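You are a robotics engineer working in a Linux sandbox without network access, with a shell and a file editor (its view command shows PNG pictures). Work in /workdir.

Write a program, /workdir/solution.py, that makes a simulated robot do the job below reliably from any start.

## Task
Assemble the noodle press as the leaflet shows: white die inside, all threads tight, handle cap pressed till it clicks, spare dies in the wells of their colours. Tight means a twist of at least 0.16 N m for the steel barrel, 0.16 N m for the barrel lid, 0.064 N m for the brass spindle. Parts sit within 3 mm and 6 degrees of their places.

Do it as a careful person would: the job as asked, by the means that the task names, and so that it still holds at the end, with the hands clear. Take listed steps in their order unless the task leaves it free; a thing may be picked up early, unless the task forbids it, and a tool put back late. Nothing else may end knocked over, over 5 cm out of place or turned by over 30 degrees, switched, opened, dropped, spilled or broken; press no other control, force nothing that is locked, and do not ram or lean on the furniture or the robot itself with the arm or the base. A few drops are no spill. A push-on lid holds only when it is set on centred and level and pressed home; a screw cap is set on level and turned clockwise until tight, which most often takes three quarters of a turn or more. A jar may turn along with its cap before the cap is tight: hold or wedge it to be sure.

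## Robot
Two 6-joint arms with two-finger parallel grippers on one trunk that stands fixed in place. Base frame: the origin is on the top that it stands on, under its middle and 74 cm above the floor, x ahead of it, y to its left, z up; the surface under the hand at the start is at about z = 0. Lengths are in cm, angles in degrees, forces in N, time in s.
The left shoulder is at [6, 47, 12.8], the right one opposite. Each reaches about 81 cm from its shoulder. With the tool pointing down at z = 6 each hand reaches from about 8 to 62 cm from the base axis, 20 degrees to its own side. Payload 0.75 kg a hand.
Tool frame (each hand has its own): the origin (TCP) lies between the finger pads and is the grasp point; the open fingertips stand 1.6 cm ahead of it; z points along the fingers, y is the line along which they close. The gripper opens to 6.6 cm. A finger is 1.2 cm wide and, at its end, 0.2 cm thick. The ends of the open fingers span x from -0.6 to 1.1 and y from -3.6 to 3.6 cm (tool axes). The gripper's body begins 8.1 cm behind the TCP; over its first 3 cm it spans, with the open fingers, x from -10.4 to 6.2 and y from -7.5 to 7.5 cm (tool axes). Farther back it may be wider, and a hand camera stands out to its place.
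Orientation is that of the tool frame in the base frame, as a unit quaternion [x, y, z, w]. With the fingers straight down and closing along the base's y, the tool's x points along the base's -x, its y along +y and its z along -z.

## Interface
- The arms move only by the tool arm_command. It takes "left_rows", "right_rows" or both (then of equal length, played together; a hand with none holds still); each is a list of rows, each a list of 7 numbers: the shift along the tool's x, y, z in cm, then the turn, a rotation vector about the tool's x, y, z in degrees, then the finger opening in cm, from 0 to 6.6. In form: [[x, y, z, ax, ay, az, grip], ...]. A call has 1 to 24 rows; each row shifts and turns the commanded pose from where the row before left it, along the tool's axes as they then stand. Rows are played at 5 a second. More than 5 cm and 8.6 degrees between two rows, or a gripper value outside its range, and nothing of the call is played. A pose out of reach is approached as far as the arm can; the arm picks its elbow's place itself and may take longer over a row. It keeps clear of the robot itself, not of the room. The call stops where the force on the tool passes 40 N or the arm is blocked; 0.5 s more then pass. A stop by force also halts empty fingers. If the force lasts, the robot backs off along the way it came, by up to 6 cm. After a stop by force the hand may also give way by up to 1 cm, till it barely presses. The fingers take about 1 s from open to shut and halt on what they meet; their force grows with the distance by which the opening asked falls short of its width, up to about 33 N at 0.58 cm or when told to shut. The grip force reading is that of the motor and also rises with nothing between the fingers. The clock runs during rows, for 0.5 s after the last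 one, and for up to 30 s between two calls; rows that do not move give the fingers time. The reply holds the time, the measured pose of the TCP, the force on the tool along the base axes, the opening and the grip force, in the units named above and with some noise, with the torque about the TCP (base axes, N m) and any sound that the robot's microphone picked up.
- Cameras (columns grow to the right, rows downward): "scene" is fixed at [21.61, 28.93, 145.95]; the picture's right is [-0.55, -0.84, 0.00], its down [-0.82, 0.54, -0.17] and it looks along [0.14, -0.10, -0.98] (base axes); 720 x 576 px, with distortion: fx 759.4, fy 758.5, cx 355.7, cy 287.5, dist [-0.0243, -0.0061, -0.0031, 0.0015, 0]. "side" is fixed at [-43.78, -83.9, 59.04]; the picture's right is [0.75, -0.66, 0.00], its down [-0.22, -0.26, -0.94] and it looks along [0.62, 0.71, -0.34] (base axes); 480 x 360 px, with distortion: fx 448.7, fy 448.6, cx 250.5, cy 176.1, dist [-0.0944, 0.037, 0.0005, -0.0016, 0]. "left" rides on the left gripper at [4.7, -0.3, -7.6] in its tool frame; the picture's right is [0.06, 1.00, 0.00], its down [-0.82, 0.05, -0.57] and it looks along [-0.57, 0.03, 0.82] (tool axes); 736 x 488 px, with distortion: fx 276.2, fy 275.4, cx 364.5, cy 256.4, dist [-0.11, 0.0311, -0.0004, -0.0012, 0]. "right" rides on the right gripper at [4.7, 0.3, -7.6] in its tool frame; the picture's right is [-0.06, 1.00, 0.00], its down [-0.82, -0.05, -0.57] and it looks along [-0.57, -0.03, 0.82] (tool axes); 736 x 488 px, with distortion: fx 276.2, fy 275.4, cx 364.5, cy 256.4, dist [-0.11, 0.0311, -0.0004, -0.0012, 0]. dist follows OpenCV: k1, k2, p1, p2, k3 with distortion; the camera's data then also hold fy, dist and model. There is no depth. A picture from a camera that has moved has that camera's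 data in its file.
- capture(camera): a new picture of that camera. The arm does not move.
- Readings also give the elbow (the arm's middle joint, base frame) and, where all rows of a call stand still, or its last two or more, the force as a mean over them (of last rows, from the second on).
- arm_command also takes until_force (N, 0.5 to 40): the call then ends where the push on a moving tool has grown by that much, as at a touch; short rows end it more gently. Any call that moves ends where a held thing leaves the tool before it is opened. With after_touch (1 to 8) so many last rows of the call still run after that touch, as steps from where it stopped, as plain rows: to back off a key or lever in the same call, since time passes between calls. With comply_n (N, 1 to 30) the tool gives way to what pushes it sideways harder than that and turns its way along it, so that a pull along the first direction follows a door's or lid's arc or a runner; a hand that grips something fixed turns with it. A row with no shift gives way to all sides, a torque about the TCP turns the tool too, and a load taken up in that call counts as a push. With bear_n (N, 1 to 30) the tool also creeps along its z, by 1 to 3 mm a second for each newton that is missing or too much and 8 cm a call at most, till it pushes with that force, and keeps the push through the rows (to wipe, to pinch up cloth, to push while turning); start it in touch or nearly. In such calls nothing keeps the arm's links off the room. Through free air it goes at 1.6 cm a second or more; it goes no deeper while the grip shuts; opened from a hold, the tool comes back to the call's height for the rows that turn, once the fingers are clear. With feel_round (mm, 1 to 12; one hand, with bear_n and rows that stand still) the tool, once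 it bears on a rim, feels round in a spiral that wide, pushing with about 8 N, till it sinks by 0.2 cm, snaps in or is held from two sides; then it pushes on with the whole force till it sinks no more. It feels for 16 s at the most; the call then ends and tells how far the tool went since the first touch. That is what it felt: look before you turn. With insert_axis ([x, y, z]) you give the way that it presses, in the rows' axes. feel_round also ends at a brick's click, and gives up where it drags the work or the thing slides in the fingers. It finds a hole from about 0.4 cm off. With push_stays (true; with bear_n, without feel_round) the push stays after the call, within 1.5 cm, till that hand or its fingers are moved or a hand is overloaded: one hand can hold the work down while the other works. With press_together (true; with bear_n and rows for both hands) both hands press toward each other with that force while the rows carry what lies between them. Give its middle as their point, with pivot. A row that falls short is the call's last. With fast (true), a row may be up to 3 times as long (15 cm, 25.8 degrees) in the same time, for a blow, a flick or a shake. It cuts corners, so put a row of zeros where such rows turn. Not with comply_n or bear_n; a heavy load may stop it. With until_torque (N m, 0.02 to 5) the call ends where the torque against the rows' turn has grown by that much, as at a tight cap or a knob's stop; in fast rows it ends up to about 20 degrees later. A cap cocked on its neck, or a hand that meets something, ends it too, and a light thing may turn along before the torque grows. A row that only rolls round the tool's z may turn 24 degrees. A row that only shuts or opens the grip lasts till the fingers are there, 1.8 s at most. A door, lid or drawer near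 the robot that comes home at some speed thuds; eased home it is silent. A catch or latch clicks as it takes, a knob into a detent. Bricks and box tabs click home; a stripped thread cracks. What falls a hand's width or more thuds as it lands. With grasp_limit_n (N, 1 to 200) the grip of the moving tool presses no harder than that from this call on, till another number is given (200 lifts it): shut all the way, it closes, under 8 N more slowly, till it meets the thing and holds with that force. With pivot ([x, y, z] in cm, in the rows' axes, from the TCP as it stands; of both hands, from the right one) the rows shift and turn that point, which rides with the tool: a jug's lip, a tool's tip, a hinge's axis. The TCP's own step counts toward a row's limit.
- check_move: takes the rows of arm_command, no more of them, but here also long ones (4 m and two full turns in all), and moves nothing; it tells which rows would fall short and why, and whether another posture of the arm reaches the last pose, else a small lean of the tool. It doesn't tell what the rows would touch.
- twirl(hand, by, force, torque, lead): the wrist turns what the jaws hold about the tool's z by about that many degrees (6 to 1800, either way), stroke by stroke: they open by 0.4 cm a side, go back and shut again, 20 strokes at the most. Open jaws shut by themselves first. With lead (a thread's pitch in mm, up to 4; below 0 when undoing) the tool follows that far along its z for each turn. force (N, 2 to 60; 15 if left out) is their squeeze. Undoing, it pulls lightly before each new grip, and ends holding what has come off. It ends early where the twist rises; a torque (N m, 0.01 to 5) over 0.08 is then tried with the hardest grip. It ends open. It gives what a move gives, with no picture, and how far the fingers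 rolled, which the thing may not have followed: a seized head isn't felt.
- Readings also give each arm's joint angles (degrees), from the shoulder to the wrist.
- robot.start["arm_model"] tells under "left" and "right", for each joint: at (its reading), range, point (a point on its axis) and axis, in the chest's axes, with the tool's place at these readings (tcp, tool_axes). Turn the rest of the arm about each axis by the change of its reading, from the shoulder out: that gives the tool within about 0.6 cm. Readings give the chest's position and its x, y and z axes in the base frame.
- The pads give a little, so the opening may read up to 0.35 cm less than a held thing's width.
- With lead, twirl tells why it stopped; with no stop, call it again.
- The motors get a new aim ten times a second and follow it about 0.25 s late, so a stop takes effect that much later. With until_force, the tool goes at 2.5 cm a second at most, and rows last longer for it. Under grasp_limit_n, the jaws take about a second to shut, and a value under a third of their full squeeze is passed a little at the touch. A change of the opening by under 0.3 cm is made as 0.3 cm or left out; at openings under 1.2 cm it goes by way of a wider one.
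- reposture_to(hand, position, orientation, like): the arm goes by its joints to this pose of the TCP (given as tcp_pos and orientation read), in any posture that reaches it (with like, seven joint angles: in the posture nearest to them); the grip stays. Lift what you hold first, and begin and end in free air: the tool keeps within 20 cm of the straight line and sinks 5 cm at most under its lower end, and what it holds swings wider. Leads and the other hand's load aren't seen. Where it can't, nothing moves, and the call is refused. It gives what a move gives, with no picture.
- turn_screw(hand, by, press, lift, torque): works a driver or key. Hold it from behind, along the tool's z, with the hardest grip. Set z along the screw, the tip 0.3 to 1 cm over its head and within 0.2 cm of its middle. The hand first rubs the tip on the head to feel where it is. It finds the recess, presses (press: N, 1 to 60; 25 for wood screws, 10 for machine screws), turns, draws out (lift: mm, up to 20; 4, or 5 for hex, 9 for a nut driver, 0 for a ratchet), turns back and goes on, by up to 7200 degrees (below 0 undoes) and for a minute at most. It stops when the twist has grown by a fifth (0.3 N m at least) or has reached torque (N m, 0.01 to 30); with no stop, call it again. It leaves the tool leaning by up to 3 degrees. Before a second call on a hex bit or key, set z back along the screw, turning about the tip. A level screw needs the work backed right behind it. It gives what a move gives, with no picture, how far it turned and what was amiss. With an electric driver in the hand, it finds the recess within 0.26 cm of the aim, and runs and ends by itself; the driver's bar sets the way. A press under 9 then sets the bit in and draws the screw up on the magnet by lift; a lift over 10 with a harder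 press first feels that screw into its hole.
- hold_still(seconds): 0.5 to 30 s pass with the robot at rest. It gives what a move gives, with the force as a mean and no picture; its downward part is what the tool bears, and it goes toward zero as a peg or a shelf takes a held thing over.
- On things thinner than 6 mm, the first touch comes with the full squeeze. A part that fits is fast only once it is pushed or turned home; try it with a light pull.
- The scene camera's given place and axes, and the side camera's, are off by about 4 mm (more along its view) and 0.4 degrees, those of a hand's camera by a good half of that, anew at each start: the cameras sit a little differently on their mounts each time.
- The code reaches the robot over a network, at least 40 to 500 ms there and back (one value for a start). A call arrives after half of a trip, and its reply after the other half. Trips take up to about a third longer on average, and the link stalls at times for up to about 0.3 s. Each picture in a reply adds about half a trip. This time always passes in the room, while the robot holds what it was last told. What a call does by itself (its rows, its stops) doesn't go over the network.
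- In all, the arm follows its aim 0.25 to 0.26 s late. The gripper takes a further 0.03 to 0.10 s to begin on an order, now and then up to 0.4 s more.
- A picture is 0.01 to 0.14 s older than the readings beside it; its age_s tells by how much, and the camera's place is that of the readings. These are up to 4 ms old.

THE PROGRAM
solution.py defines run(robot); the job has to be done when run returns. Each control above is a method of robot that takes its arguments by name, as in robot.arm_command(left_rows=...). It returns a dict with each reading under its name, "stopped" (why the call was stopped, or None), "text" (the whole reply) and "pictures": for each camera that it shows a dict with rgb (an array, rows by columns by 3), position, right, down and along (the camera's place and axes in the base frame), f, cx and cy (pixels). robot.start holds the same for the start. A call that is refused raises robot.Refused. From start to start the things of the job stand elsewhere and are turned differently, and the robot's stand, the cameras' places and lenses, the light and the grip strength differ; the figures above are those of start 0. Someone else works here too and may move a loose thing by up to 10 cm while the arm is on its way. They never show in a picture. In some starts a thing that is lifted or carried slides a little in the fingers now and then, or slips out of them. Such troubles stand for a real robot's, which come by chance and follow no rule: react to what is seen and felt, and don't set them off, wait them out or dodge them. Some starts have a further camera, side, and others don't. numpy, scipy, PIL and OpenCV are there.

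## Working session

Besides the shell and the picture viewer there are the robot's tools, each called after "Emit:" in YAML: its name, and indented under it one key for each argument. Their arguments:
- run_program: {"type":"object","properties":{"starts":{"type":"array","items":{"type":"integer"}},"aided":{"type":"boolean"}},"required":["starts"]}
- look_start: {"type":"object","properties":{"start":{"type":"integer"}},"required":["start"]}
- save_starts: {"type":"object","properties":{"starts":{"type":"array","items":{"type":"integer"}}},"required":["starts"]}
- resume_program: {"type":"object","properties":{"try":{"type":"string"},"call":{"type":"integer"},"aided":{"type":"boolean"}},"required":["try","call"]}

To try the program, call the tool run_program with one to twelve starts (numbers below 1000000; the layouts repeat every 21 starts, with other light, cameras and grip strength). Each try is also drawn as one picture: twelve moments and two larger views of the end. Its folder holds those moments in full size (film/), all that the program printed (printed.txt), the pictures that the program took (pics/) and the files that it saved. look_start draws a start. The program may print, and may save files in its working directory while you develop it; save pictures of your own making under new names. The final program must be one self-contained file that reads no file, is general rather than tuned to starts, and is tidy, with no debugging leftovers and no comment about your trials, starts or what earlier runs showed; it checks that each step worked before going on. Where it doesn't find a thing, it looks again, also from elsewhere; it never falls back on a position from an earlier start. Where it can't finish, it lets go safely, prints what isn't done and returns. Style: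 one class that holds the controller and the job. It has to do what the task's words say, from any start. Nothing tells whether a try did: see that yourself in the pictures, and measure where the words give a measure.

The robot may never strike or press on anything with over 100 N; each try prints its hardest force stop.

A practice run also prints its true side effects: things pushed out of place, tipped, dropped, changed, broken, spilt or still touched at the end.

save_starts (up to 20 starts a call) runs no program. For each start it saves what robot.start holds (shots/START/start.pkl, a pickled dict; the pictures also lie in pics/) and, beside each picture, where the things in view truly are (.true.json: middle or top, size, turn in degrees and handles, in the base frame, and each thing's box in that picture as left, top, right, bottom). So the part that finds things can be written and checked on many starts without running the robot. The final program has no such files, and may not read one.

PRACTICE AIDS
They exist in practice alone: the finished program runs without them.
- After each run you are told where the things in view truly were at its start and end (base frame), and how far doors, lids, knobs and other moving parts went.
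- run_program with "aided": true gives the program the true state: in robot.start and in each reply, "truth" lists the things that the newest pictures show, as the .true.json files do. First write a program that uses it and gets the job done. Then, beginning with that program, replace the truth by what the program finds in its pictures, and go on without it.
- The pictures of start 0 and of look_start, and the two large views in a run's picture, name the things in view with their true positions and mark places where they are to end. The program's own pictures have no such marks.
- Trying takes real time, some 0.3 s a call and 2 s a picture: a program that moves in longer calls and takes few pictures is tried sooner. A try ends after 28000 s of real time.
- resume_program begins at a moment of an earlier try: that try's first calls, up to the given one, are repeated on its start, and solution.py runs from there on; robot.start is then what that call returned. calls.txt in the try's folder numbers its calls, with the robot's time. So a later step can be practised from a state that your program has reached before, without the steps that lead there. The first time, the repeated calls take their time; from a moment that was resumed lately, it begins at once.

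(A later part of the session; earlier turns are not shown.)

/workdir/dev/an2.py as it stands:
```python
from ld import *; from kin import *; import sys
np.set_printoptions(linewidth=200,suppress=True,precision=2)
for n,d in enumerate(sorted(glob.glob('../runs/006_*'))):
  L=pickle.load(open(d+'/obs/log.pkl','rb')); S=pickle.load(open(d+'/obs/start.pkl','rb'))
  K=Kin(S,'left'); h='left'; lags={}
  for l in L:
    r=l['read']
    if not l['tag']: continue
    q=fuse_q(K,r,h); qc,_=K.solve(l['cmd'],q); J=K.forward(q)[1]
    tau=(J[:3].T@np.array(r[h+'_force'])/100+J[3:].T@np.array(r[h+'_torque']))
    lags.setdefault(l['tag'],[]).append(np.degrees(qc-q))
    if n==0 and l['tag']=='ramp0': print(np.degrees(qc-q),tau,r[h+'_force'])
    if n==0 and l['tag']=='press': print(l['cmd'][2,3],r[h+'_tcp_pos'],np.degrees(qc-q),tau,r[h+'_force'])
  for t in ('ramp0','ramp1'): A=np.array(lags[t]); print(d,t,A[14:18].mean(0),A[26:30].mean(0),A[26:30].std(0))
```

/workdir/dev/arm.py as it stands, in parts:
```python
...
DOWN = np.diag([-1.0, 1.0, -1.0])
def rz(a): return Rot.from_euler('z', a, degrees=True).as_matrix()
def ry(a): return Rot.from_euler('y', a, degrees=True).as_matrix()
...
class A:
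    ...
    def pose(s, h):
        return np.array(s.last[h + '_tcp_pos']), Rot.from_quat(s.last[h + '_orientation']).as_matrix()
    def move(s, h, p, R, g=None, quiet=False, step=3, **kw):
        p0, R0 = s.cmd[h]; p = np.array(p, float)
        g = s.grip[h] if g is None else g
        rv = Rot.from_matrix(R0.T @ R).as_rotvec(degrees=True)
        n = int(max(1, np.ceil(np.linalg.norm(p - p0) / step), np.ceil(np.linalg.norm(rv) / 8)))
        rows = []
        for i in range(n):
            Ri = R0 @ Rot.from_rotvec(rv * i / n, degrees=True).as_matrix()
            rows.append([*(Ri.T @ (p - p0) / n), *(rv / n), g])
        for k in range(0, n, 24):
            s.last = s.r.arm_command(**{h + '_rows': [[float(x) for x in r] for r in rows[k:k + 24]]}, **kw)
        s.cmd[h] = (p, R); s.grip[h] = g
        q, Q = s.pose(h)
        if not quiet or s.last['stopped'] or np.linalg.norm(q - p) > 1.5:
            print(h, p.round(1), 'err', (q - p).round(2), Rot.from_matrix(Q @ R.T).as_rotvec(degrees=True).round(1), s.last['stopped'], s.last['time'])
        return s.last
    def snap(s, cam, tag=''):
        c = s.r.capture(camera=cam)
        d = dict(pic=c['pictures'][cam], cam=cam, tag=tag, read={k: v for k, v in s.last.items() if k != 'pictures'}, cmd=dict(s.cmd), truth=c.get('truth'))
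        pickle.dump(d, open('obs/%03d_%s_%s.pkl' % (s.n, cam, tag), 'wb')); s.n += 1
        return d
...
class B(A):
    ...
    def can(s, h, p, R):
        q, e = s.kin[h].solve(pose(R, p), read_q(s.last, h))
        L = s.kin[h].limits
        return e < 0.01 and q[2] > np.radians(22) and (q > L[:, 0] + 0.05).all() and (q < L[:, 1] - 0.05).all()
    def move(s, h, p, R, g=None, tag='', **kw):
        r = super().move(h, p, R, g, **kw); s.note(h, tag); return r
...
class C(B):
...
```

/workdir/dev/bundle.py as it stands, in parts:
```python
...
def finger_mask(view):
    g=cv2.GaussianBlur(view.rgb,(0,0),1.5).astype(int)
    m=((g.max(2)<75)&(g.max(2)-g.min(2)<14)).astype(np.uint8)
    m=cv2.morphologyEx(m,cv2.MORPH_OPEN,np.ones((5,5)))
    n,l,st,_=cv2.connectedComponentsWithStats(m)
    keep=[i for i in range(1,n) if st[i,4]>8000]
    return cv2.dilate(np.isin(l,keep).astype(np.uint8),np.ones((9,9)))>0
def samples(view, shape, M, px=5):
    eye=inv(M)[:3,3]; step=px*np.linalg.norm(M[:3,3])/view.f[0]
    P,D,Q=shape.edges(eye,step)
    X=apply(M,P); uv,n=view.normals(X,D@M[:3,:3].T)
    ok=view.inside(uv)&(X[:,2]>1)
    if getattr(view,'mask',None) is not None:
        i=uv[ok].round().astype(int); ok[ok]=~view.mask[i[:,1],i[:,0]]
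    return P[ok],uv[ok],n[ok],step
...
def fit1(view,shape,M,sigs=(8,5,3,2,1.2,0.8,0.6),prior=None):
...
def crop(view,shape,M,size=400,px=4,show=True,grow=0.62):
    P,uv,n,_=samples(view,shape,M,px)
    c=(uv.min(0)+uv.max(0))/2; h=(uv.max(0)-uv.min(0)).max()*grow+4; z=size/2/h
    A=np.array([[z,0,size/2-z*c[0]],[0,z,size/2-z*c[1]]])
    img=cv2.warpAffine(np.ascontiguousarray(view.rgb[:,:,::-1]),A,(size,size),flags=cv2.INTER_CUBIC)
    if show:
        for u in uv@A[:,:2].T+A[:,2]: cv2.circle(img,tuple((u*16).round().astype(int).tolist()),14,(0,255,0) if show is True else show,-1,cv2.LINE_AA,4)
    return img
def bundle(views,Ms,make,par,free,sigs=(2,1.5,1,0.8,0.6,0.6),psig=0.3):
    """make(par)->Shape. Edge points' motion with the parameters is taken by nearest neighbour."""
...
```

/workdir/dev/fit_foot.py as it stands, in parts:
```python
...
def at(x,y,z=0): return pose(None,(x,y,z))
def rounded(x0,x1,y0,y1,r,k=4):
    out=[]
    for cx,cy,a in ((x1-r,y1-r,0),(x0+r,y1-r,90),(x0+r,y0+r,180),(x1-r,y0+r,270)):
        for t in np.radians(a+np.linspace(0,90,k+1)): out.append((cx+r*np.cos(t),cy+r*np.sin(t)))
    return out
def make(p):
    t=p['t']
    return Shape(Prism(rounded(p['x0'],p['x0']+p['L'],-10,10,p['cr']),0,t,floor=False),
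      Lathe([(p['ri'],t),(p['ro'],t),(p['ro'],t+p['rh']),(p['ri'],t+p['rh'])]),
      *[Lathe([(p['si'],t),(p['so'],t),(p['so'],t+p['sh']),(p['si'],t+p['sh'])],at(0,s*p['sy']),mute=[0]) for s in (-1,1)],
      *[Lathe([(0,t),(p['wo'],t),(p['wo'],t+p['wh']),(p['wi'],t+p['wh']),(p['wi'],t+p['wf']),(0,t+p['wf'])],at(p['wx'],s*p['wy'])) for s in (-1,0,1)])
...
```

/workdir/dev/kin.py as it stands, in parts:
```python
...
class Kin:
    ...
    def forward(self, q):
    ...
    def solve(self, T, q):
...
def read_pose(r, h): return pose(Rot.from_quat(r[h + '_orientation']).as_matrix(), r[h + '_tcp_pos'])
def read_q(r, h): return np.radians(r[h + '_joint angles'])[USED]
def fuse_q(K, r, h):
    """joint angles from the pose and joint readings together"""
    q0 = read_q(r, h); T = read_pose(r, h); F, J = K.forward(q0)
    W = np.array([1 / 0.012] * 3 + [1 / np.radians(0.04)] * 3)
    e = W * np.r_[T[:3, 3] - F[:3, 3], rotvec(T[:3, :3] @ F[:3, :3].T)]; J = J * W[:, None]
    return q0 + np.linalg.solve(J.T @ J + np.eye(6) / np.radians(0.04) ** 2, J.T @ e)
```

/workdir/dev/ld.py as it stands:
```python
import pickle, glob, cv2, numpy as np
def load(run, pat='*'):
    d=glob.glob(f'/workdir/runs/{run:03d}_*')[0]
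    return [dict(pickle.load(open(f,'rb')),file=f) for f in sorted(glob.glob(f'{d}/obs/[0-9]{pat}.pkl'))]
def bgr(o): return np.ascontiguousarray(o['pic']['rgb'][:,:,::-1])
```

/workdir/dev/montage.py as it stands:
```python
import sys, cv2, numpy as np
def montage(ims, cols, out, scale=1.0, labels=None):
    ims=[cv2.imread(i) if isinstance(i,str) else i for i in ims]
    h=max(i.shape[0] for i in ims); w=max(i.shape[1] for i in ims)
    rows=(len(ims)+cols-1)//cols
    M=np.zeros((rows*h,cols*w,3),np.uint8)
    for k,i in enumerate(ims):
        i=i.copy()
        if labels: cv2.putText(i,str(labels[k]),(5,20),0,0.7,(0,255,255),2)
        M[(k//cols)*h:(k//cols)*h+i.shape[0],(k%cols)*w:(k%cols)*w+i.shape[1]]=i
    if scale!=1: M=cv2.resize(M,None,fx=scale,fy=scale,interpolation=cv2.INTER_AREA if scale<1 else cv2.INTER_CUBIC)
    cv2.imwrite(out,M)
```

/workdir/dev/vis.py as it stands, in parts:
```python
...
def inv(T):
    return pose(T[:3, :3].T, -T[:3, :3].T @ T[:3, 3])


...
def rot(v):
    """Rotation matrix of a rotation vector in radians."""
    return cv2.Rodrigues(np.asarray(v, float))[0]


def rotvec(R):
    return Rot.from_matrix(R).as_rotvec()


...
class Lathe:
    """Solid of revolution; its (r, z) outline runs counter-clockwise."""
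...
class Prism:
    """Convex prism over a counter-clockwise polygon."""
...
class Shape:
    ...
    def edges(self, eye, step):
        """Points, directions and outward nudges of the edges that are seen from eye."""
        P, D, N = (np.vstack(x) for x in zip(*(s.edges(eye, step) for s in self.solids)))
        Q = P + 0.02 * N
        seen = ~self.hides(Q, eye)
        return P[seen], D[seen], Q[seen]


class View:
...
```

```bash
cd /workdir/dev; python3 an2.py
```

```text
[-0.11  0.18  0.29  0.63 -0.31 -0.  ] [ 0.19  0.78  1.4   0.08  0.89 -0.03] [-3.6, 3.4, -1.8]
[-0.02  0.26  0.13  0.67 -0.19  0.2 ] [ 0.12  0.68  1.49 -0.01  1.04  0.  ] [-4.0, 4.0, -1.6]
[-0.01  0.43 -0.    0.78 -0.03  0.3 ] [ 0.14  0.47  0.98 -0.    0.67 -0.04] [-2.6, 2.6, -1.1]
[-0.03  0.14  0.23  0.81 -0.22 -0.25] [-0.54  0.45  1.45 -0.24  1.15 -0.01] [-3.3, 5.3, -1.1]
[ 0.11  0.34  0.12  0.56 -0.13 -0.08] [ 0.15 -0.4   0.29  0.02  0.51 -0.02] [-1.9, 1.8, 0.7]
[ 0.05  0.47 -0.19  0.64  0.19 -0.01] [-0.19  0.4   1.53 -0.13  1.26 -0.01] [-4.1, 5.4, -1.0]
[-0.2  -0.12  0.48  0.26 -0.55 -0.35] [-0.03  0.44  1.35 -0.01  1.05  0.04] [-3.8, 4.4, -1.1]
[-0.12 -0.54  0.82  0.22 -0.72 -0.3 ] [-0.37 -0.24 -0.29 -0.09 -0.08  0.07] [1.1, -0.4, 0.7]
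[-0.14 -0.94  0.31  0.26 -0.23 -0.4 ] [-0.11 -0.6  -1.12  0.   -0.73 -0.01] [2.9, -2.9, 1.3]
[-0.23 -1.32  0.19  0.31 -0.22 -0.55] [ 0.58 -0.78 -1.6   0.31 -1.1   0.05] [3.1, -5.2, 1.6]
[-0.16 -1.69  0.3   0.33 -0.32 -0.4 ] [ 0.39 -0.89 -1.68  0.19 -1.11  0.01] [3.5, -4.9, 1.8]
[-0.18 -2.06  0.54  0.2  -0.59 -0.35] [ 0.16  0.1  -0.33  0.11 -0.38 -0.  ] [1.1, -1.6, -0.2]
[-0.21 -2.18  0.72  0.04 -0.59 -0.48] [ 0.22 -0.18 -1.61  0.14 -1.43 -0.01] [5.0, -5.8, 0.5]
[-0.25 -2.16  0.64  0.23 -0.5  -0.13] [-0.17  0.26 -1.05 -0.05 -1.17  0.03] [4.3, -4.0, -0.5]
[-0.37 -2.08  0.49  0.33 -0.4  -0.29] [-0.25 -0.23 -1.51 -0.09 -1.3   0.02] [5.2, -4.6, 0.6]
[-0.17 -2.08  0.49  0.03 -0.39 -0.2 ] [-0.09  0.2  -0.98 -0.01 -1.04  0.04] [3.9, -3.7, -0.3]
[-0.28 -2.07  0.47  0.17 -0.34 -0.36] [-0.24  0.08 -1.13 -0.08 -1.1  -0.  ] [4.5, -3.7, 0.0]
[-0.25 -2.04  0.42  0.25 -0.21 -0.42] [ 0.09 -0.29 -1.45  0.04 -1.18 -0.  ] [4.5, -4.5, 0.8]
[-0.02 -1.63 -0.01  0.71  0.17 -0.21] [-0.06 -0.17 -0.47 -0.03 -0.4  -0.03] [1.3, -1.0, 0.2]
[ 0.   -1.18 -0.01  0.6  -0.08 -0.02] [-0.35  1.24  1.15 -0.16  0.36  0.  ] [-1.2, 2.1, -2.6]
[ 0.01 -0.79 -0.3   0.56  0.19  0.1 ] [-0.02  1.04  1.1  -0.02  0.46 -0.02] [-1.7, 1.8, -2.1]
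[ 0.03 -0.36 -0.36  0.43  0.25  0.22] [ 0.53  0.33  0.74  0.16  0.5  -0.01] [-2.7, 1.3, -0.8]
[ 0.05  0.01 -0.21  0.65 -0.    0.28] [-0.11  0.84  1.34 -0.04  0.78 -0.01] [-2.9, 3.3, -1.9]
[ 0.21  0.41 -0.41  0.37  0.08  0.41] [-0.01  0.51  1.47 -0.05  1.1   0.  ] [-4.1, 4.3, -1.3]
[ 0.1   0.32 -0.16  0.54  0.04  0.41] [-0.03  0.61  1.46 -0.01  1.06  0.01] [-3.8, 4.1, -1.4]
[ 0.01  0.24  0.04  0.57 -0.1  -0.11] [ 0.03  0.48  1.32 -0.02  0.98  0.01] [-3.7, 3.9, -1.2]
[ 0.06  0.38  0.04  0.61 -0.    0.06] [ 0.2  -0.2   0.51  0.04  0.62  0.  ] [-2.4, 2.1, 0.3]
[ 0.03  0.11  0.21  0.63 -0.2  -0.  ] [-0.16  0.61  1.55 -0.07  1.13  0.03] [-4.0, 4.9, -1.5]
[-0.1   0.43 -0.12  0.8   0.15 -0.07] [ 0.06  0.18  0.55 -0.03  0.44 -0.05] [-1.5, 1.7, -0.4]
[ 0.04  0.21 -0.01  0.76 -0.12  0.09] [ 0.06  1.4   2.   -0.03  1.16 -0.02] [-4.2, 4.8, -2.9]
[-0.06  0.17  0.07  0.72 -0.14  0.1 ] [-0.07  0.57  1.59 -0.09  1.23 -0.06] [-4.1, 5.2, -1.3]
[-0.07  0.17  0.11  0.72 -0.19  0.09] [ 0.06  0.88  1.62 -0.05  1.05  0.01] [-4.0, 4.5, -2.0]
[-0.07  0.13  0.17  0.72 -0.21  0.09] [ 0.23  0.15  1.02  0.06  0.9  -0.02] [-3.5, 3.5, -0.5]
[-0.08  0.13  0.18  0.71 -0.21  0.09] [ 0.01  0.57  1.21 -0.05  0.84 -0.03] [-3.0, 3.6, -1.3]
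5.5 [42.25, 8.97, 6.33] [ 0.13  0.29  1.1   0.13 -1.01 -0.18] [-0.25 -1.3  -0.98 -0.08 -0.16  0.01] [1.2, -0.6, 2.5]
5.0 [42.2, 8.99, 5.73] [ 0.11  0.37  0.78  0.12 -0.76 -0.19] [-0.07 -0.67 -0.47  0.02 -0.02  0.02] [0.5, -0.4, 1.4]
4.5 [42.27, 8.95, 5.26] [ 0.13  0.2   1.15  0.13 -0.99 -0.18] [ 0.26 -0.83 -0.68  0.12 -0.13  0.02] [0.4, -1.2, 1.6]
4.0 [42.25, 8.93, 4.78] [ 0.1   0.24  1.12  0.12 -1.01 -0.19] [-0.04 -0.46 -0.48 -0.01 -0.13  0.03] [0.8, -0.8, 0.9]
3.5 [42.25, 8.95, 4.27] [ 0.11  0.3   1.    0.12 -0.95 -0.19] [ 0.3  -2.8  -1.56  0.17  0.05 -0.01] [-0.2, -0.6, 5.5]
3.0 [42.25, 8.95, 4.26] [ 0.11  0.64  1.36  0.14 -1.59 -0.25] [-0.33 -8.49 -3.7  -0.06  1.04 -0.  ] [-2.0, 3.0, 17.4]
2.5 [42.25, 8.95, 4.26] [ 0.12  1.18  1.36  0.11 -1.94 -0.24] [  0.01 -10.15  -4.14   0.11   1.43  -0.05] [-3.8, 4.1, 20.9]
2.0 [42.24, 8.96, 4.26] [ 0.12  1.76  1.29  0.11 -2.16 -0.24] [ -0.22 -11.7   -4.     0.07   2.36  -0.03] [-6.3, 7.3, 24.8]
1.5 [42.24, 8.96, 4.25] [ 0.11  2.16  1.54  0.15 -2.75 -0.25] [ -0.43 -13.58  -3.86   0.02   3.42  -0.06] [-9.3, 11.1, 29.4]
4.29 [42.3, 8.95, 4.29] [-0.02 -0.01  0.01  0.03  0.01 -0.08] [ 0.24 -0.46 -0.49  0.07 -0.17  0.01] [0.4, -1.1, 0.8]
../runs/006_start0 ramp0 [-0.27 -2.07  0.47  0.2  -0.34 -0.32] [ 0.01  0.28  0.03  0.7  -0.04  0.02] [0.06 0.13 0.12 0.08 0.13 0.06]
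../runs/006_start0 ramp1 [-0.17 -1.05  0.38  0.02 -0.17 -0.31] [ 0.12  0.59 -0.31  0.52  0.18 -0.03] [0.06 0.06 0.08 0.05 0.02 0.1 ]
../runs/006_start4 ramp0 [-0.21 -2.18  0.82 -0.06 -0.44 -0.37] [ 0.16  0.2  -0.13  0.44  0.08  0.39] [0.06 0.15 0.21 0.14 0.23 0.1 ]
../runs/006_start4 ramp1 [-0.15 -0.96  0.54 -0.13 -0.23 -0.28] [ 0.31  0.51 -0.45  0.36  0.47  0.24] [0.19 0.03 0.05 0.14 0.12 0.16]
```

```bash
cd /workdir/dev; sed -i 's/        Q = P + 0.02 \* N/        Q = P + 0.02 * N + 0.05 * unit(eye - P)/' vis.py
cat > fit_foot2.py <<'EOF'
from fit_foot import *
par0,Ms=pickle.load(open('../out/foot.pkl','rb'))
O=load(4,'*foot'); V=[View(o['pic']) for o in O]
for v in V: v.mask=finger_mask(v)
par=dict(par0,ri=3.04,ro=3.26,rh=0.45,wf=0.1,wh=0.6,sh=1.4,t=1.3)
Ms=[M@at(0,0,0.1) for M in Ms]
par,Ms=bundle(V,Ms,make,par,list(par),sigs=(1,0.8,0.7,0.6,0.6,0.5,0.5))
pickle.dump((par,Ms),open('../out/foot2.pkl','wb'))
sh=make(par)
montage([crop(V[i],sh,Ms[i],800,5,grow=0.4) for i in (21,26)],2,'../out/m.png')
EOF
python3 fit_foot2.py
```

```text
t=1.304(0.152) x0=-11.822(0.004) L=17.817(0.005) cr=1.785(0.010) ri=3.042(0.002) ro=3.251(0.002) rh=0.472(0.005) si=0.631(0.003) so=1.258(0.002) sh=1.380(0.005) sy=7.639(0.003) wo=2.505(0.001) wi=2.287(0.001) wh=0.568(0.004) wf=-0.190(0.300) wx=-8.833(0.003) wy=6.632(0.002)
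```

View /workdir/out/m.png

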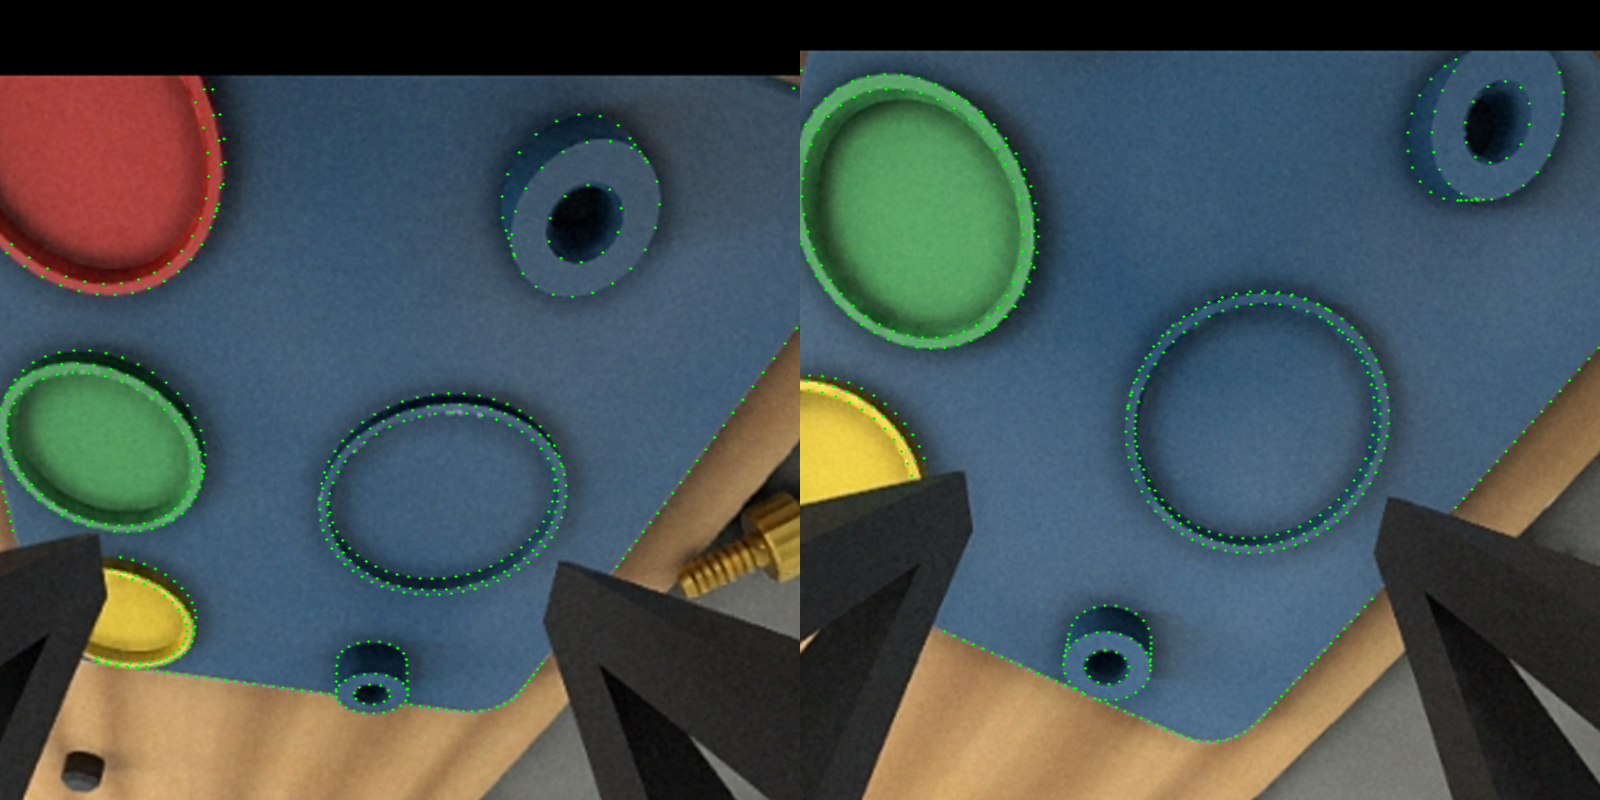

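```bash
cd /workdir/dev; cat > fit_foot3.py <<'EOF'
from bundle import *; from ld import *; from montage import *
from fit_foot import at, rounded
def make(p):
    t=p['t']
    return Shape(Prism(rounded(p['x0'],p['x0']+p['L'],-p['W'],p['W'],p['cr']),0,t+p['dt'],floor=False),
      Lathe([(p['ri'],t),(p['ro'],t),(p['ro'],t+p['rh']),(p['ri'],t+p['rh'])]),
      *[Lathe([(p['si'],t),(p['so'],t),(p['so'],t+p['sh']),(p['si'],t+p['sh'])],at(0,s*p['sy']),mute=[0]) for s in (-1,1)],
      *[Lathe([(0,t),(p['wo'],t),(p['wo'],t+p['wh']),(p['wi'],t+p['wh']),(p['wi'],t+p['wf']),(0,t+p['wf'])],at(p['wx'],s*p['wy'])) for s in (-1,0,1)])
if __name__=='__main__':
    par,Ms=pickle.load(open('../out/foot2.pkl','rb'))
    O=load(4,'*foot'); V=[View(o['pic']) for o in O]
    for v in V: v.mask=finger_mask(v)
    par=dict(par,W=9.95,dt=0,sy=7.6,wy=6.6,wx=-8.8,wf=0.08,t=1.3,sh=1.4,wh=0.6,rh=0.5,x0=-11.76,L=17.72)
    par,Ms=bundle(V,Ms,make,par,[k for k in par if k not in('t','sy','sh')],sigs=(1,0.8,0.7,0.6,0.6,0.5,0.5))
    pickle.dump((par,Ms),open('../out/foot3.pkl','wb'))
EOF
python3 fit_foot3.py
cat > cal1.py <<'EOF'
from fit_foot3 import *; from kin import *; import sys
par,_=pickle.load(open('../out/foot3.pkl','rb')); sh=make(par); W=at(42,8.8,1.2)
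def loadd(d,pat): return [pickle.load(open(f,'rb')) for f in sorted(glob.glob(f'{d}/obs/[0-9]{pat}.pkl'))]
out={}
for d in ['../runs/004_start0']+sorted(glob.glob('../runs/005*')):
  O=loadd(d,'*cal')+loadd(d,'*foot'); S=pickle.load(open(d+'/obs/start.pkl','rb'))
  for h in ('left','right'):
    K=Kin(S,h); res=[]; last=np.zeros(3)
    for o in O:
        if o['cam']!=h: continue
        v=View(o['pic']); v.mask=finger_mask(v); Tr=read_pose(o['read'],h); best=(None,0)
        if len(samples(v,sh,inv(v.T)@W)[0])<120: continue
        for k in range(12):
            r=last+np.random.RandomState(k).randn(3)*0.04*(k>0); p=Tr[:3,3]
            M,s=fit1(v,sh,inv(pose(rot(r),p-rot(r)@p)@v.T)@W,sigs=(10,6,3,2,1.2))
            if s>best[1]: best=(M,s)
            if s>0.76: break
        if best[1]<0.74: continue
        M,s=fit1(v,sh,best[0],(0.8,0.6)); Ct=W@inv(M); last=rotvec(Ct[:3,:3]@v.T[:3,:3].T)
        res.append(dict(q=fuse_q(K,o['read'],h),C=v.T,Ct=Ct,Tr=Tr,s=s,n=len(samples(v,sh,M)[0]),t=o['read']['time']))
    out[d,h]=(K,res); print(d,h,len(res),np.degrees(last).round(1))
pickle.dump(out,open('../out/cal.pkl','wb'))
EOF
time python3 cal1.py
```

```text
x0=-11.783(0.004) L=17.806(0.007) cr=1.792(0.010) ri=3.029(0.002) ro=3.238(0.002) rh=0.468(0.004) si=0.629(0.003) so=1.252(0.002) wo=2.497(0.001) wi=2.280(0.001) wh=0.540(0.004) wf=-0.089(0.300) wx=-8.795(0.003) wy=6.607(0.002) W=9.986(0.003) dt=-0.071(0.005)
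../runs/004_start0 left 16 [ 1.5 -0.6 -0.8]
../runs/004_start0 right 16 [0.6 0.4 1.2]
../runs/005_start1 left 14 [ 2.1 -1.1  0.1]
../runs/005_start1 right 16 [2.1 0.1 0.3]
../runs/005_start2 left 15 [-1.1  4.8  3.2]
../runs/005_start2 right 10 [ 2.1  0.9 -1.5]
../runs/005_start3 left 10 [1.8 0.7 0.4]
../runs/005_start3 right 3 [-0.5  0.1 -1.1]
real	0m48.367s
user	0m48.437s
sys	0m0.348s
```

```bash
cd /workdir/dev; cat > cal2.py <<'EOF'
from bundle import *; from kin import *; import pickle
np.set_printoptions(linewidth=200,suppress=True,precision=2)
D=pickle.load(open('../out/cal.pkl','rb'))
def adj(T):
    R=T[:3,:3]; p=T[:3,3]; S=np.array([[0,-p[2],p[1]],[p[2],0,-p[0]],[-p[1],p[0],0]])
    return np.block([[R,S@R],[np.zeros((3,3)),R]])
for key,(K,res) in D.items():
    if len(res)<10: continue
    print(key)
    Y=[];F={k:[] for k in ('joint','mount','base','grav','back','sin')}
    pq=None
    for r in res:
        Tt=r['Ct']@inv(r['C'])@r['Tr']; Tr=r['Tr']
        y=np.r_[(Tt-Tr)[:3,3],rotvec(Tt[:3,:3]@Tr[:3,:3].T)]; Y.append(y)
        T,J=K.forward(r['q']); R=T[:3,:3]
        F['joint'].append(J*np.radians(2))
        F['mount'].append(np.kron(np.eye(2),R)@adj(inv(Tr)@r['C'])*np.r_[[0.2]*3,[0.005]*3])
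        F['base'].append(adj(pose(None,[39,8.8,2]-T[:3,3]))*np.r_[[0.1]*3,[0.003]*3])
        g=J[2]/50
        F['grav'].append((J*g*np.radians(2))[:,[1,2,3,4]])
        sg=np.sign(r['q']-pq) if pq is not None else np.zeros(6); pq=r['q']
        F['back'].append(J*sg*np.radians(0.3))
        F['sin'].append(np.hstack([J*np.sin(r['q']),J*np.cos(r['q'])])*np.radians(1))
        if 'start2' in key[0] and key[1]=='left': print(np.degrees(r['q']).round(),y[:3],np.degrees(y[3:]),r['n'])
    Y=np.array(Y); w=np.r_[[1/0.05]*3,[1/0.002]*3]
    for use in (['mount','base'],['joint','mount','base'],['joint','mount','base','grav'],['joint','mount','base','grav','back'],['joint','mount','base','grav','sin']):
        A=np.concatenate([np.array(F[k]) for k in use],2); Aw=(A*w[:,None]).reshape(-1,A.shape[2])
        x=np.linalg.solve(Aw.T@Aw+np.eye(A.shape[2]),Aw.T@(Y*w).ravel()); E=Y-A@x
        print(' ',use[-1],E[:,:3].std(0),np.degrees(E[:,3:]).std(0),x[:6]*2 if len(use)>2 else '',x[18:] if len(use) in(4,) else x[22:28] if 'back' in use else '')
EOF
python3 cal2.py
```

```text
('../runs/004_start0', 'left')
  base [0.08 0.13 0.11] [0.1  0.14 0.29]  
  base [0.04 0.03 0.03] [0.07 0.09 0.04] [ 0.33  0.22 -0.36 -1.21  1.21 -0.53] 
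  grav [0.04 0.03 0.03] [0.06 0.08 0.04] [ 0.34  0.4  -1.18 -1.21  1.24 -0.52] [-0.   -0.52 -0.03  0.57]
  back [0.03 0.03 0.03] [0.06 0.08 0.04] [ 0.34  0.33 -1.21 -1.2   1.25 -0.52] [ 0.02 -0.01 -0.03 -0.02 -0.03 -0.05]
  sin [0.03 0.03 0.03] [0.06 0.07 0.04] [ 0.3   0.82 -0.88 -1.04  1.05 -0.54] 
('../runs/004_start0', 'right')
  base [0.04 0.06 0.04] [0.05 0.1  0.12]  
  base [0.03 0.02 0.03] [0.04 0.07 0.04] [-0.1  -0.16  0.41  0.5  -0.6  -1.  ] 
  grav [0.03 0.02 0.03] [0.05 0.07 0.04] [-0.1   0.01  0.81  0.5  -0.64 -1.  ] [ 0.11  0.27  0.03 -0.19]
  back [0.03 0.02 0.02] [0.05 0.07 0.04] [-0.12  0.01  0.66  0.52 -0.64 -1.02] [-0.06 -0.04 -0.11 -0.04 -0.1  -0.05]
  sin [0.03 0.02 0.02] [0.04 0.07 0.03] [-0.12  0.08  0.6   0.51 -0.44 -1.  ] 
('../runs/005_start1', 'left')
  base [0.19 0.14 0.33] [0.64 0.42 0.54]  
  base [0.09 0.06 0.11] [0.16 0.16 0.12] [-0.77  0.32 -0.16  1.37  0.63 -2.56] 
  grav [0.09 0.05 0.1 ] [0.15 0.14 0.13] [-0.75  0.74 -0.71  1.34  0.61 -2.53] [ 0.22 -0.34 -0.01  0.24]
  back [0.09 0.04 0.08] [0.16 0.14 0.14] [-0.76  0.65 -0.79  1.36  0.6  -2.51] [ 0.16 -0.05 -0.26  0.07 -0.24  0.08]
  sin [0.09 0.06 0.08] [0.15 0.13 0.12] [-0.75  0.87 -0.71  1.17  0.93 -2.51] 
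('../runs/005_start1', 'right')
  base [0.21 0.14 0.27] [0.3  0.98 0.33]  
  base [0.07 0.07 0.08] [0.1  0.07 0.29] [-0.76  0.12 -0.21  1.88 -0.37 -1.13] 
  grav [0.07 0.06 0.07] [0.09 0.07 0.26] [-0.75  0.2  -1.31  1.91 -0.22 -1.14] [ 0.02 -0.72 -0.24  0.79]
  back [0.07 0.05 0.07] [0.09 0.06 0.23] [-0.77  0.17 -1.35  1.89 -0.1  -1.12] [ 0.06  0.09  0.1  -0.28 -0.08 -0.31]
  sin [0.06 0.06 0.07] [0.08 0.06 0.13] [-1.51 -0.24 -1.14  2.11  0.75 -1.38] 
('../runs/005_start2', 'left')
[ 73.  -4. 105. -22.  73.  66.] [-0.    1.19 -0.49] [0.37 2.73 4.39] 374
[ 76.  17.  68. -19. 104. 103.] [ 0.14  0.97 -0.11] [1.19 2.48 3.39] 373
[ 68. -15. 103.  -8.  80.  48.] [-0.19  0.92 -0.36] [0.56 3.58 3.29] 341
[ 16. -34. 141.  27.  57. -55.] [-0.08  0.14  0.37] [-3.17  4.33  2.62] 382
[ 75.  18.  87. -27.  74. 102.] [ 0.37  1.26 -0.33] [0.67 2.57 4.55] 506
[ 62.  41.  31.  -6. 111.  69.] [0.1  0.73 0.01] [1.15 2.93 2.67] 470
[ 77. -17. 114. -26.  67.  59.] [ 0.14  1.13 -0.7 ] [0.52 3.29 4.58] 391
[ 36.   9.  74.   7. 100. -20.] [-0.54  0.66  0.42] [-0.7   3.26  2.56] 385
[ 17. -41. 136.  25.  72. -60.] [-0.13  0.    0.56] [-2.46  4.47  1.95] 301
[ 19.  -4.  92.  14.  85. -54.] [-0.36  0.5   0.24] [-2.57  4.05  2.22] 336
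[ 26. -50. 141.  -0.  55.  -4.] [-0.25  0.16 -0.33] [-3.2   4.57  2.74] 204
[ 21.   7. 102.  27.  60. -74.] [-0.2   0.54  0.43] [-2.64  4.29  2.86] 416
[ 42.  16.  67.  -2.  84. -37.] [-0.23  1.02 -0.16] [-1.49  3.99  2.67] 463
[ 51. -48. 133.  -6.  69.  32.] [-0.56  0.51 -0.29] [-1.12  4.74  3.04] 237
[ 51. -47. 133.  -7.  68.  34.] [-0.5   0.51 -0.25] [-1.1   4.76  3.23] 243
  base [0.34 0.3  0.71] [1.37 0.46 0.81]  
  base [0.09 0.07 0.08] [0.19 0.32 0.15] [-1.62  0.31 -0.19  3.02  2.59  2.44] 
  grav [0.09 0.06 0.08] [0.24 0.25 0.14] [-1.64  0.7   0.03  3.04  2.52  2.41] [ 0.26  0.23 -0.04 -0.5 ]
  back [0.07 0.06 0.08] [0.2  0.22 0.11] [-1.61  0.56 -0.07  3.05  2.42  2.32] [-0.35 -0.59 -0.49 -0.8  -0.11 -0.36]
  sin [0.07 0.07 0.07] [0.23 0.22 0.13] [-2.09  0.94 -0.03  2.55  2.94  2.11] 
('../runs/005_start2', 'right')
  base [0.16 0.15 0.21] [0.36 0.66 0.41]  
  base [0.07 0.08 0.09] [0.15 0.08 0.22] [-0.39 -0.49  0.54  1.46 -0.67  1.11] 
  grav [0.07 0.07 0.09] [0.16 0.1  0.22] [-0.38 -0.62  0.67  1.46 -0.8   1.14] [-0.07  0.02 -0.31 -0.69]
  back [0.06 0.06 0.07] [0.17 0.12 0.2 ] [-0.39 -0.77  0.53  1.47 -0.79  1.16] [-0.26 -0.42 -0.1   0.   -0.01 -0.35]
  sin [0.05 0.07 0.08] [0.11 0.12 0.14] [ 0.35 -0.29  0.69  0.63 -0.85  1.39] 
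('../runs/005_start3', 'left')
  base [0.25 0.2  0.28] [0.47 0.72 0.69]  
  base [0.04 0.08 0.08] [0.16 0.21 0.12] [-0.4   0.05  0.3  -1.22  1.64  1.12] 
  grav [0.05 0.07 0.07] [0.16 0.13 0.13] [-0.39  0.55  0.35 -1.22  1.68  1.15] [0.29 0.09 0.08 0.67]
  back [0.06 0.06 0.07] [0.16 0.14 0.12] [-0.39  0.46  0.33 -1.22  1.69  1.15] [ 0.14 -0.01 -0.04  0.03  0.03  0.03]
  sin [0.04 0.05 0.06] [0.15 0.12 0.09] [-0.68  1.32 -0.63 -1.51  1.93  1.15] 
```

```bash
cd /workdir
cat > solution.py <<'EOF'
import sys; sys.path.insert(0, '/workdir/dev')
from arm import *
HAND = np.array([(x, y, z) for z, xs, ys in ((1.6, (0,), (-3.5, 3.5)), (-1.5, (-1, 1.5), (-4.5, 4.5)), (-5, (-2, 2), (-6, -3, 3, 6)), (-8, (-10.4, -5, 0, 3, 6.2), (-7.5, -3, 0, 3, 7.5)), (-12, (-10.4, 0, 7), (-4, 0, 4))) for x in xs for y in ys])
def run(robot):
    a = C(robot); T = robot.start['truth']
    print([t['name'] for t in T][14:])
    def clear(p, R):
        P = HAND @ R.T + p
        if P[:, 2].min() < 2.6 or ((P[:, 1] > 15) & (P[:, 0] > 50 + P[:, 2] * 0.72)).any() or P[:, 1].max() > 60: return False
        for t in T:
            if 'leaflet' in t['name'] or 'board' in t['name']: continue
            if ((np.hypot(*(P[:, :2] - t['centre'][:2]).T) < max(t['size']) / 2 + 1.5) & (P[:, 2] < t['foot_top_z'][1] + 1)).any(): return False
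        return True
    for h, s in (('left', 1), ('right', -1)):
        a.move(h, [32, 25 * s, 20], DOWN, quiet=True)
        for g in (6.6, 5.5, 4.4, 3.3, 2.2, 1.2, 0):
            a.move(h, [45, 25 * s, 32], ry(-75) @ DOWN, g=g, quiet=True); a.last = robot.hold_still(seconds=1); a.snap(h, 'fing')
        a.move(h, [32, 25 * s, 20], DOWN, g=6.6, quiet=True)
    for t in T:
        n = t['name'].split()[-1]
        if n in ('leaflet', 'board', 'foot', 't-shirt') or t['name'][:3] in ('red', 'yel'): continue
        c = np.array(t['centre']); h = 'left' if c[1] > 0 else 'right'; k = 0
        b = np.degrees(np.arctan2(c[1] - (47 if h == 'left' else -47), c[0] - 6))
        for yaw, pitch in ((-100, -10), (-70, -35), (-35, 10), (0, -35), (0, -5), (35, 15), (70, -35), (100, -10)):
            for dist in (11.5, 12.5, 14, 16, 18):
                dist += 3 * (n in ('bridge', 'bowl'))
                R = rz(b + yaw) @ ry(pitch) @ DOWN; d = np.array([-np.sin(np.radians(16)), 0, np.cos(np.radians(16))])
                p = c - R @ (np.array([4.7, 0, -7.6]) + dist * d)
                if clear(p, R) and a.can(h, p, R) and a.kin[h].solve(pose(R, p + [0, 0, 6]), read_q(a.last, h))[0][1] > -0.65:
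                    p0, R0 = a.cmd[h]
                    a.move(h, [*p0[:2], max(p0[2], 13)], R0, quiet=True); a.move(h, [*p[:2], max(p[2], 13)], R, quiet=True)
                    a.move(h, p, R, quiet=True); a.last = robot.hold_still(seconds=0.5); a.snap(h, n); break
        p0, R0 = a.cmd[h]
        a.move(h, [*p0[:2], 15], R0, quiet=True); a.move(h, [32, 25 if h == 'left' else -25, 18], DOWN, quiet=True)
EOF
sed -i 's/np.linalg.norm(q - p) > 1.5/np.linalg.norm(q - p) > 3/' dev/arm.py
```

```text
(no output)
```

Emit:
run_program:
  starts: [19]
  aided: true

```text
start 19: the program ran to its end; ended at 540 s after 485 calls; force stops 0; side effects: none; picture: runs/007_start19/film.png
truly, at the start (base frame, cm): noodle bowl middle [44.3, 28.6, 3.3], turned 81.0 degrees; steel pillar middle [30.6, 27.1, 4.7], turned 43.0 degrees; steel pillar middle [33.5, 50.1, 0.9], turned -175.0 degrees; press bridge middle [40.5, 40.8, 2.1], turned 0.0 degrees; white noodle die middle [22.5, 45.3, 2.0], turned 173.0 degrees; red noodle die middle [52.3, -23.8, 1.7], turned 46.0 degrees; green noodle die middle [48.8, -8.9, 2.0], turned 172.0 degrees; yellow noodle die middle [38.1, -6.4, 2.0], turned -92.0 degrees; orange piston middle [20.3, 32.2, 3.1], turned 54.0 degrees; cross handle middle [33.0, -26.4, 1.8], turned -75.0 degrees; steel barrel middle [13.5, 23.6, 2.9], turned 10.0 degrees; barrel lid middle [43.7, -27.1, 2.4], turned -13.0 degrees; brass spindle middle [50.4, 3.3, 2.5], turned 100.0 degrees; handle cap middle [26.0, 1.8, 2.0], turned -118.0 degrees; press foot middle [39.1, 8.8, 2.6], turned -90.0 degrees; pastry board middle [34.5, 8.8, 1.7], turned -90.0 degrees
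truly, at the end (base frame, cm): noodle bowl middle [44.3, 28.6, 3.3], turned 81.0 degrees; steel pillar middle [30.6, 27.1, 4.7], turned 43.0 degrees; steel pillar middle [33.5, 50.1, 0.9], turned -175.0 degrees; press bridge middle [40.5, 40.8, 2.1], turned 0.0 degrees; white noodle die middle [22.5, 45.3, 2.0], turned 173.0 degrees; red noodle die middle [52.3, -23.8, 1.7], turned 46.0 degrees; green noodle die middle [48.8, -8.9, 2.0], turned 172.0 degrees; yellow noodle die middle [38.1, -6.4, 2.0], turned -92.0 degrees; orange piston middle [20.3, 32.2, 3.1], turned 54.0 degrees; cross handle middle [33.0, -26.4, 1.8], turned -75.0 degrees; steel barrel middle [8.7, 29.6, 2.9], turned 10.0 degrees; barrel lid middle [43.7, -27.1, 2.4], turned -13.0 degrees; brass spindle middle [50.4, 3.3, 2.5], turned 100.0 degrees; handle cap middle [26.0, 1.8, 2.0], turned -118.0 degrees; yellow t-shirt middle [31.6, -41.1, 1.2], its own corners (two of the hem, then the upper outer ends) [[19.1, -34.1, 0.2], [20.4, -33.7, 1.2], [29.2, -42.2, 1.6], [29.7, -43.8, 0.5]], the middle of its top edge [21.9, -48.3, 0.9], 25% lying open; press foot middle [39.1, 8.8, 2.6], turned -90.0 degrees
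59 -1.15 -2.82] [0.2 1.8 1.8] None 350.0
right [ 43.8 -27.5  13. ] err [-0.4  -0.73 -3.04] [-0.3  2.   1.4] None 428.0
right [ 43.2 -26.6  13. ] err [-0.51 -0.85 -2.94] [-0.4  1.7  1.6] None 433.1
right [ 45.7 -27.4  13. ] err [-0.38 -0.63 -3.32] [0.  2.4 1.9] None 438.8
right [ 43.1 -27.4  13. ] err [-0.68 -0.88 -2.93] [0.2 2.  1.7] None 444.6
right [ 44.5 -26.7  13. ] err [-0.55 -0.73 -3.08] [-0.1  2.1  1.6] None 449.4
right [ 44.8 -25.   13. ] err [-0.48 -0.77 -3.3 ] [-0.5  2.2  1.3] None 454.6
right [ 43.8 -27.8  13. ] err [-0.53 -0.69 -3.11] [0.5 2.1 1.3] None 460.3
right [ 43.4 -26.7  15. ] err [-0.35 -0.73 -3.18] [0.2 2.2 1.7] None 465.3
left [49.9  3.8  6.2] err [-0.9   1.12  2.91] [1.2 0.7 4.2] None 480.7
left [25.1  1.6 13. ] err [-0.83  3.35  0.93] [ 1.6  0.5 -4. ] None 497.3
left [25.1  1.6  5.7] err [-0.79  3.31  1.6 ] [ 1.   0.3 -4.4] None 498.4
left [25.1  1.6 13. ] err [-0.94  3.34 -1.03] [ 3.4  1.8 -4.5] None 500.8
left [26.5  2.3 13. ] err [-0.76  2.93 -0.42] [ 3.2  1.6 -5.2] None 502.3
left [26.5  2.3  5.7] err [-0.83  3.06  1.47] [ 1.4  0.3 -4.7] None 503.5
left [26.5  2.3 13. ] err [-0.8   3.17 -0.97] [ 3.2  2.3 -4.5] None 505.8
left [25.6 -0.3 13. ] err [-0.91  3.21  0.9 ] [ 1.6  0.5 -4.5] None 508.1
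left [25.6 -0.3  5.1] err [-0.95  3.22  1.33] [ 1.3  0.3 -4.5] None 509.3
left [25.6 -0.3 13. ] err [-1.08  3.3  -1.29] [ 4.   1.4 -4.2] None 511.6
left [25.4  3.2 13. ] err [-0.72  2.95 -0.11] [ 3.3  1.2 -5. ] None 513.8
left [25.4  3.2  6.3] err [-0.71  2.98  1.63] [ 1.1  0.3 -4.6] None 514.9
left [25.4  3.2 13. ] err [-0.94  3.34 -0.64] [ 3.3  1.6 -4.6] None 517.3
left [26.5  0.7 13. ] err [-1.03  3.3   0.93] [ 1.4  0.7 -4.2] None 518.6
left [26.5  0.7  5.6] err [-1.02  3.24  1.43] [ 1.4  0.5 -4.2] None 519.8
left [26.5  0.7 13. ] err [-1.04  3.14 -1.11] [ 3.9  1.8 -4.3] None 522.1
left [28.   0.6 13. ] err [-1.01  2.94  0.91] [ 1.7  0.3 -5.2] None 523.9
left [28.   0.6  7.4] err [-0.89  2.84  1.41] [ 1.3  0.2 -4.4] None 524.8
left [28.   0.6 13. ] err [-0.88  2.93  0.42] [ 2.2  0.6 -4.7] None 526.9
left [25.3  1.8 13. ] err [-0.77  3.05 -0.36] [ 3.2  1.4 -4.4] None 529.1
left [25.3  1.8  5.7] err [-0.99  3.2   1.66] [ 1.   0.5 -4. ] None 530.2
left [25.3  1.8 13. ] err [-1.01  3.34 -0.71] [ 3.7  0.9 -4.5] None 532.5
left [26.8  2.3 13. ] err [-0.91  3.07  1.07] [ 1.8  0.5 -5.1] None 534.3
left [26.8  2.3  5.7] err [-0.92  3.04  1.66] [ 1.1  0.4 -4.5] None 535.5
left [26.8  2.3 15. ] err [-0.82  2.91 -0.82] [ 3.7  1.2 -4.3] None 538.0
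```

```bash
cd /workdir; ls runs; ls runs/007*/obs | sed 's/.*_//' | sort | uniq -c | tr '\n' ' '; cd dev; python3 -c "
from montage import *; from ld import *
ims=[]
for n in ('pillar','piston','barrel','lid','spindle','cap','handle'):
    O=load(7,'*'+n); O=O[-6:]; 
    for o in O:
        ims.append(cv2.resize(bgr(o)[::-1,::-1][488-265:488-25,371-120:371+120],(300,300),interpolation=cv2.INTER_CUBIC))
    ims+= [0*ims[0]]*(6-len(O))
montage(ims,6,'../out/m.png')
"
```

```text
003_start0
004_start0
005_start1
005_start2
005_start3
006_start0
006_start4
007_start19
      7 barrel.pkl       8 bowl.pkl       8 bridge.pkl       8 cap.pkl      13 die.pkl      14 fing.pkl       8 handle.pkl       8 lid.pkl      13 pillar.pkl       7 piston.pkl       3 spindle.pkl       1 start.pkl 
```

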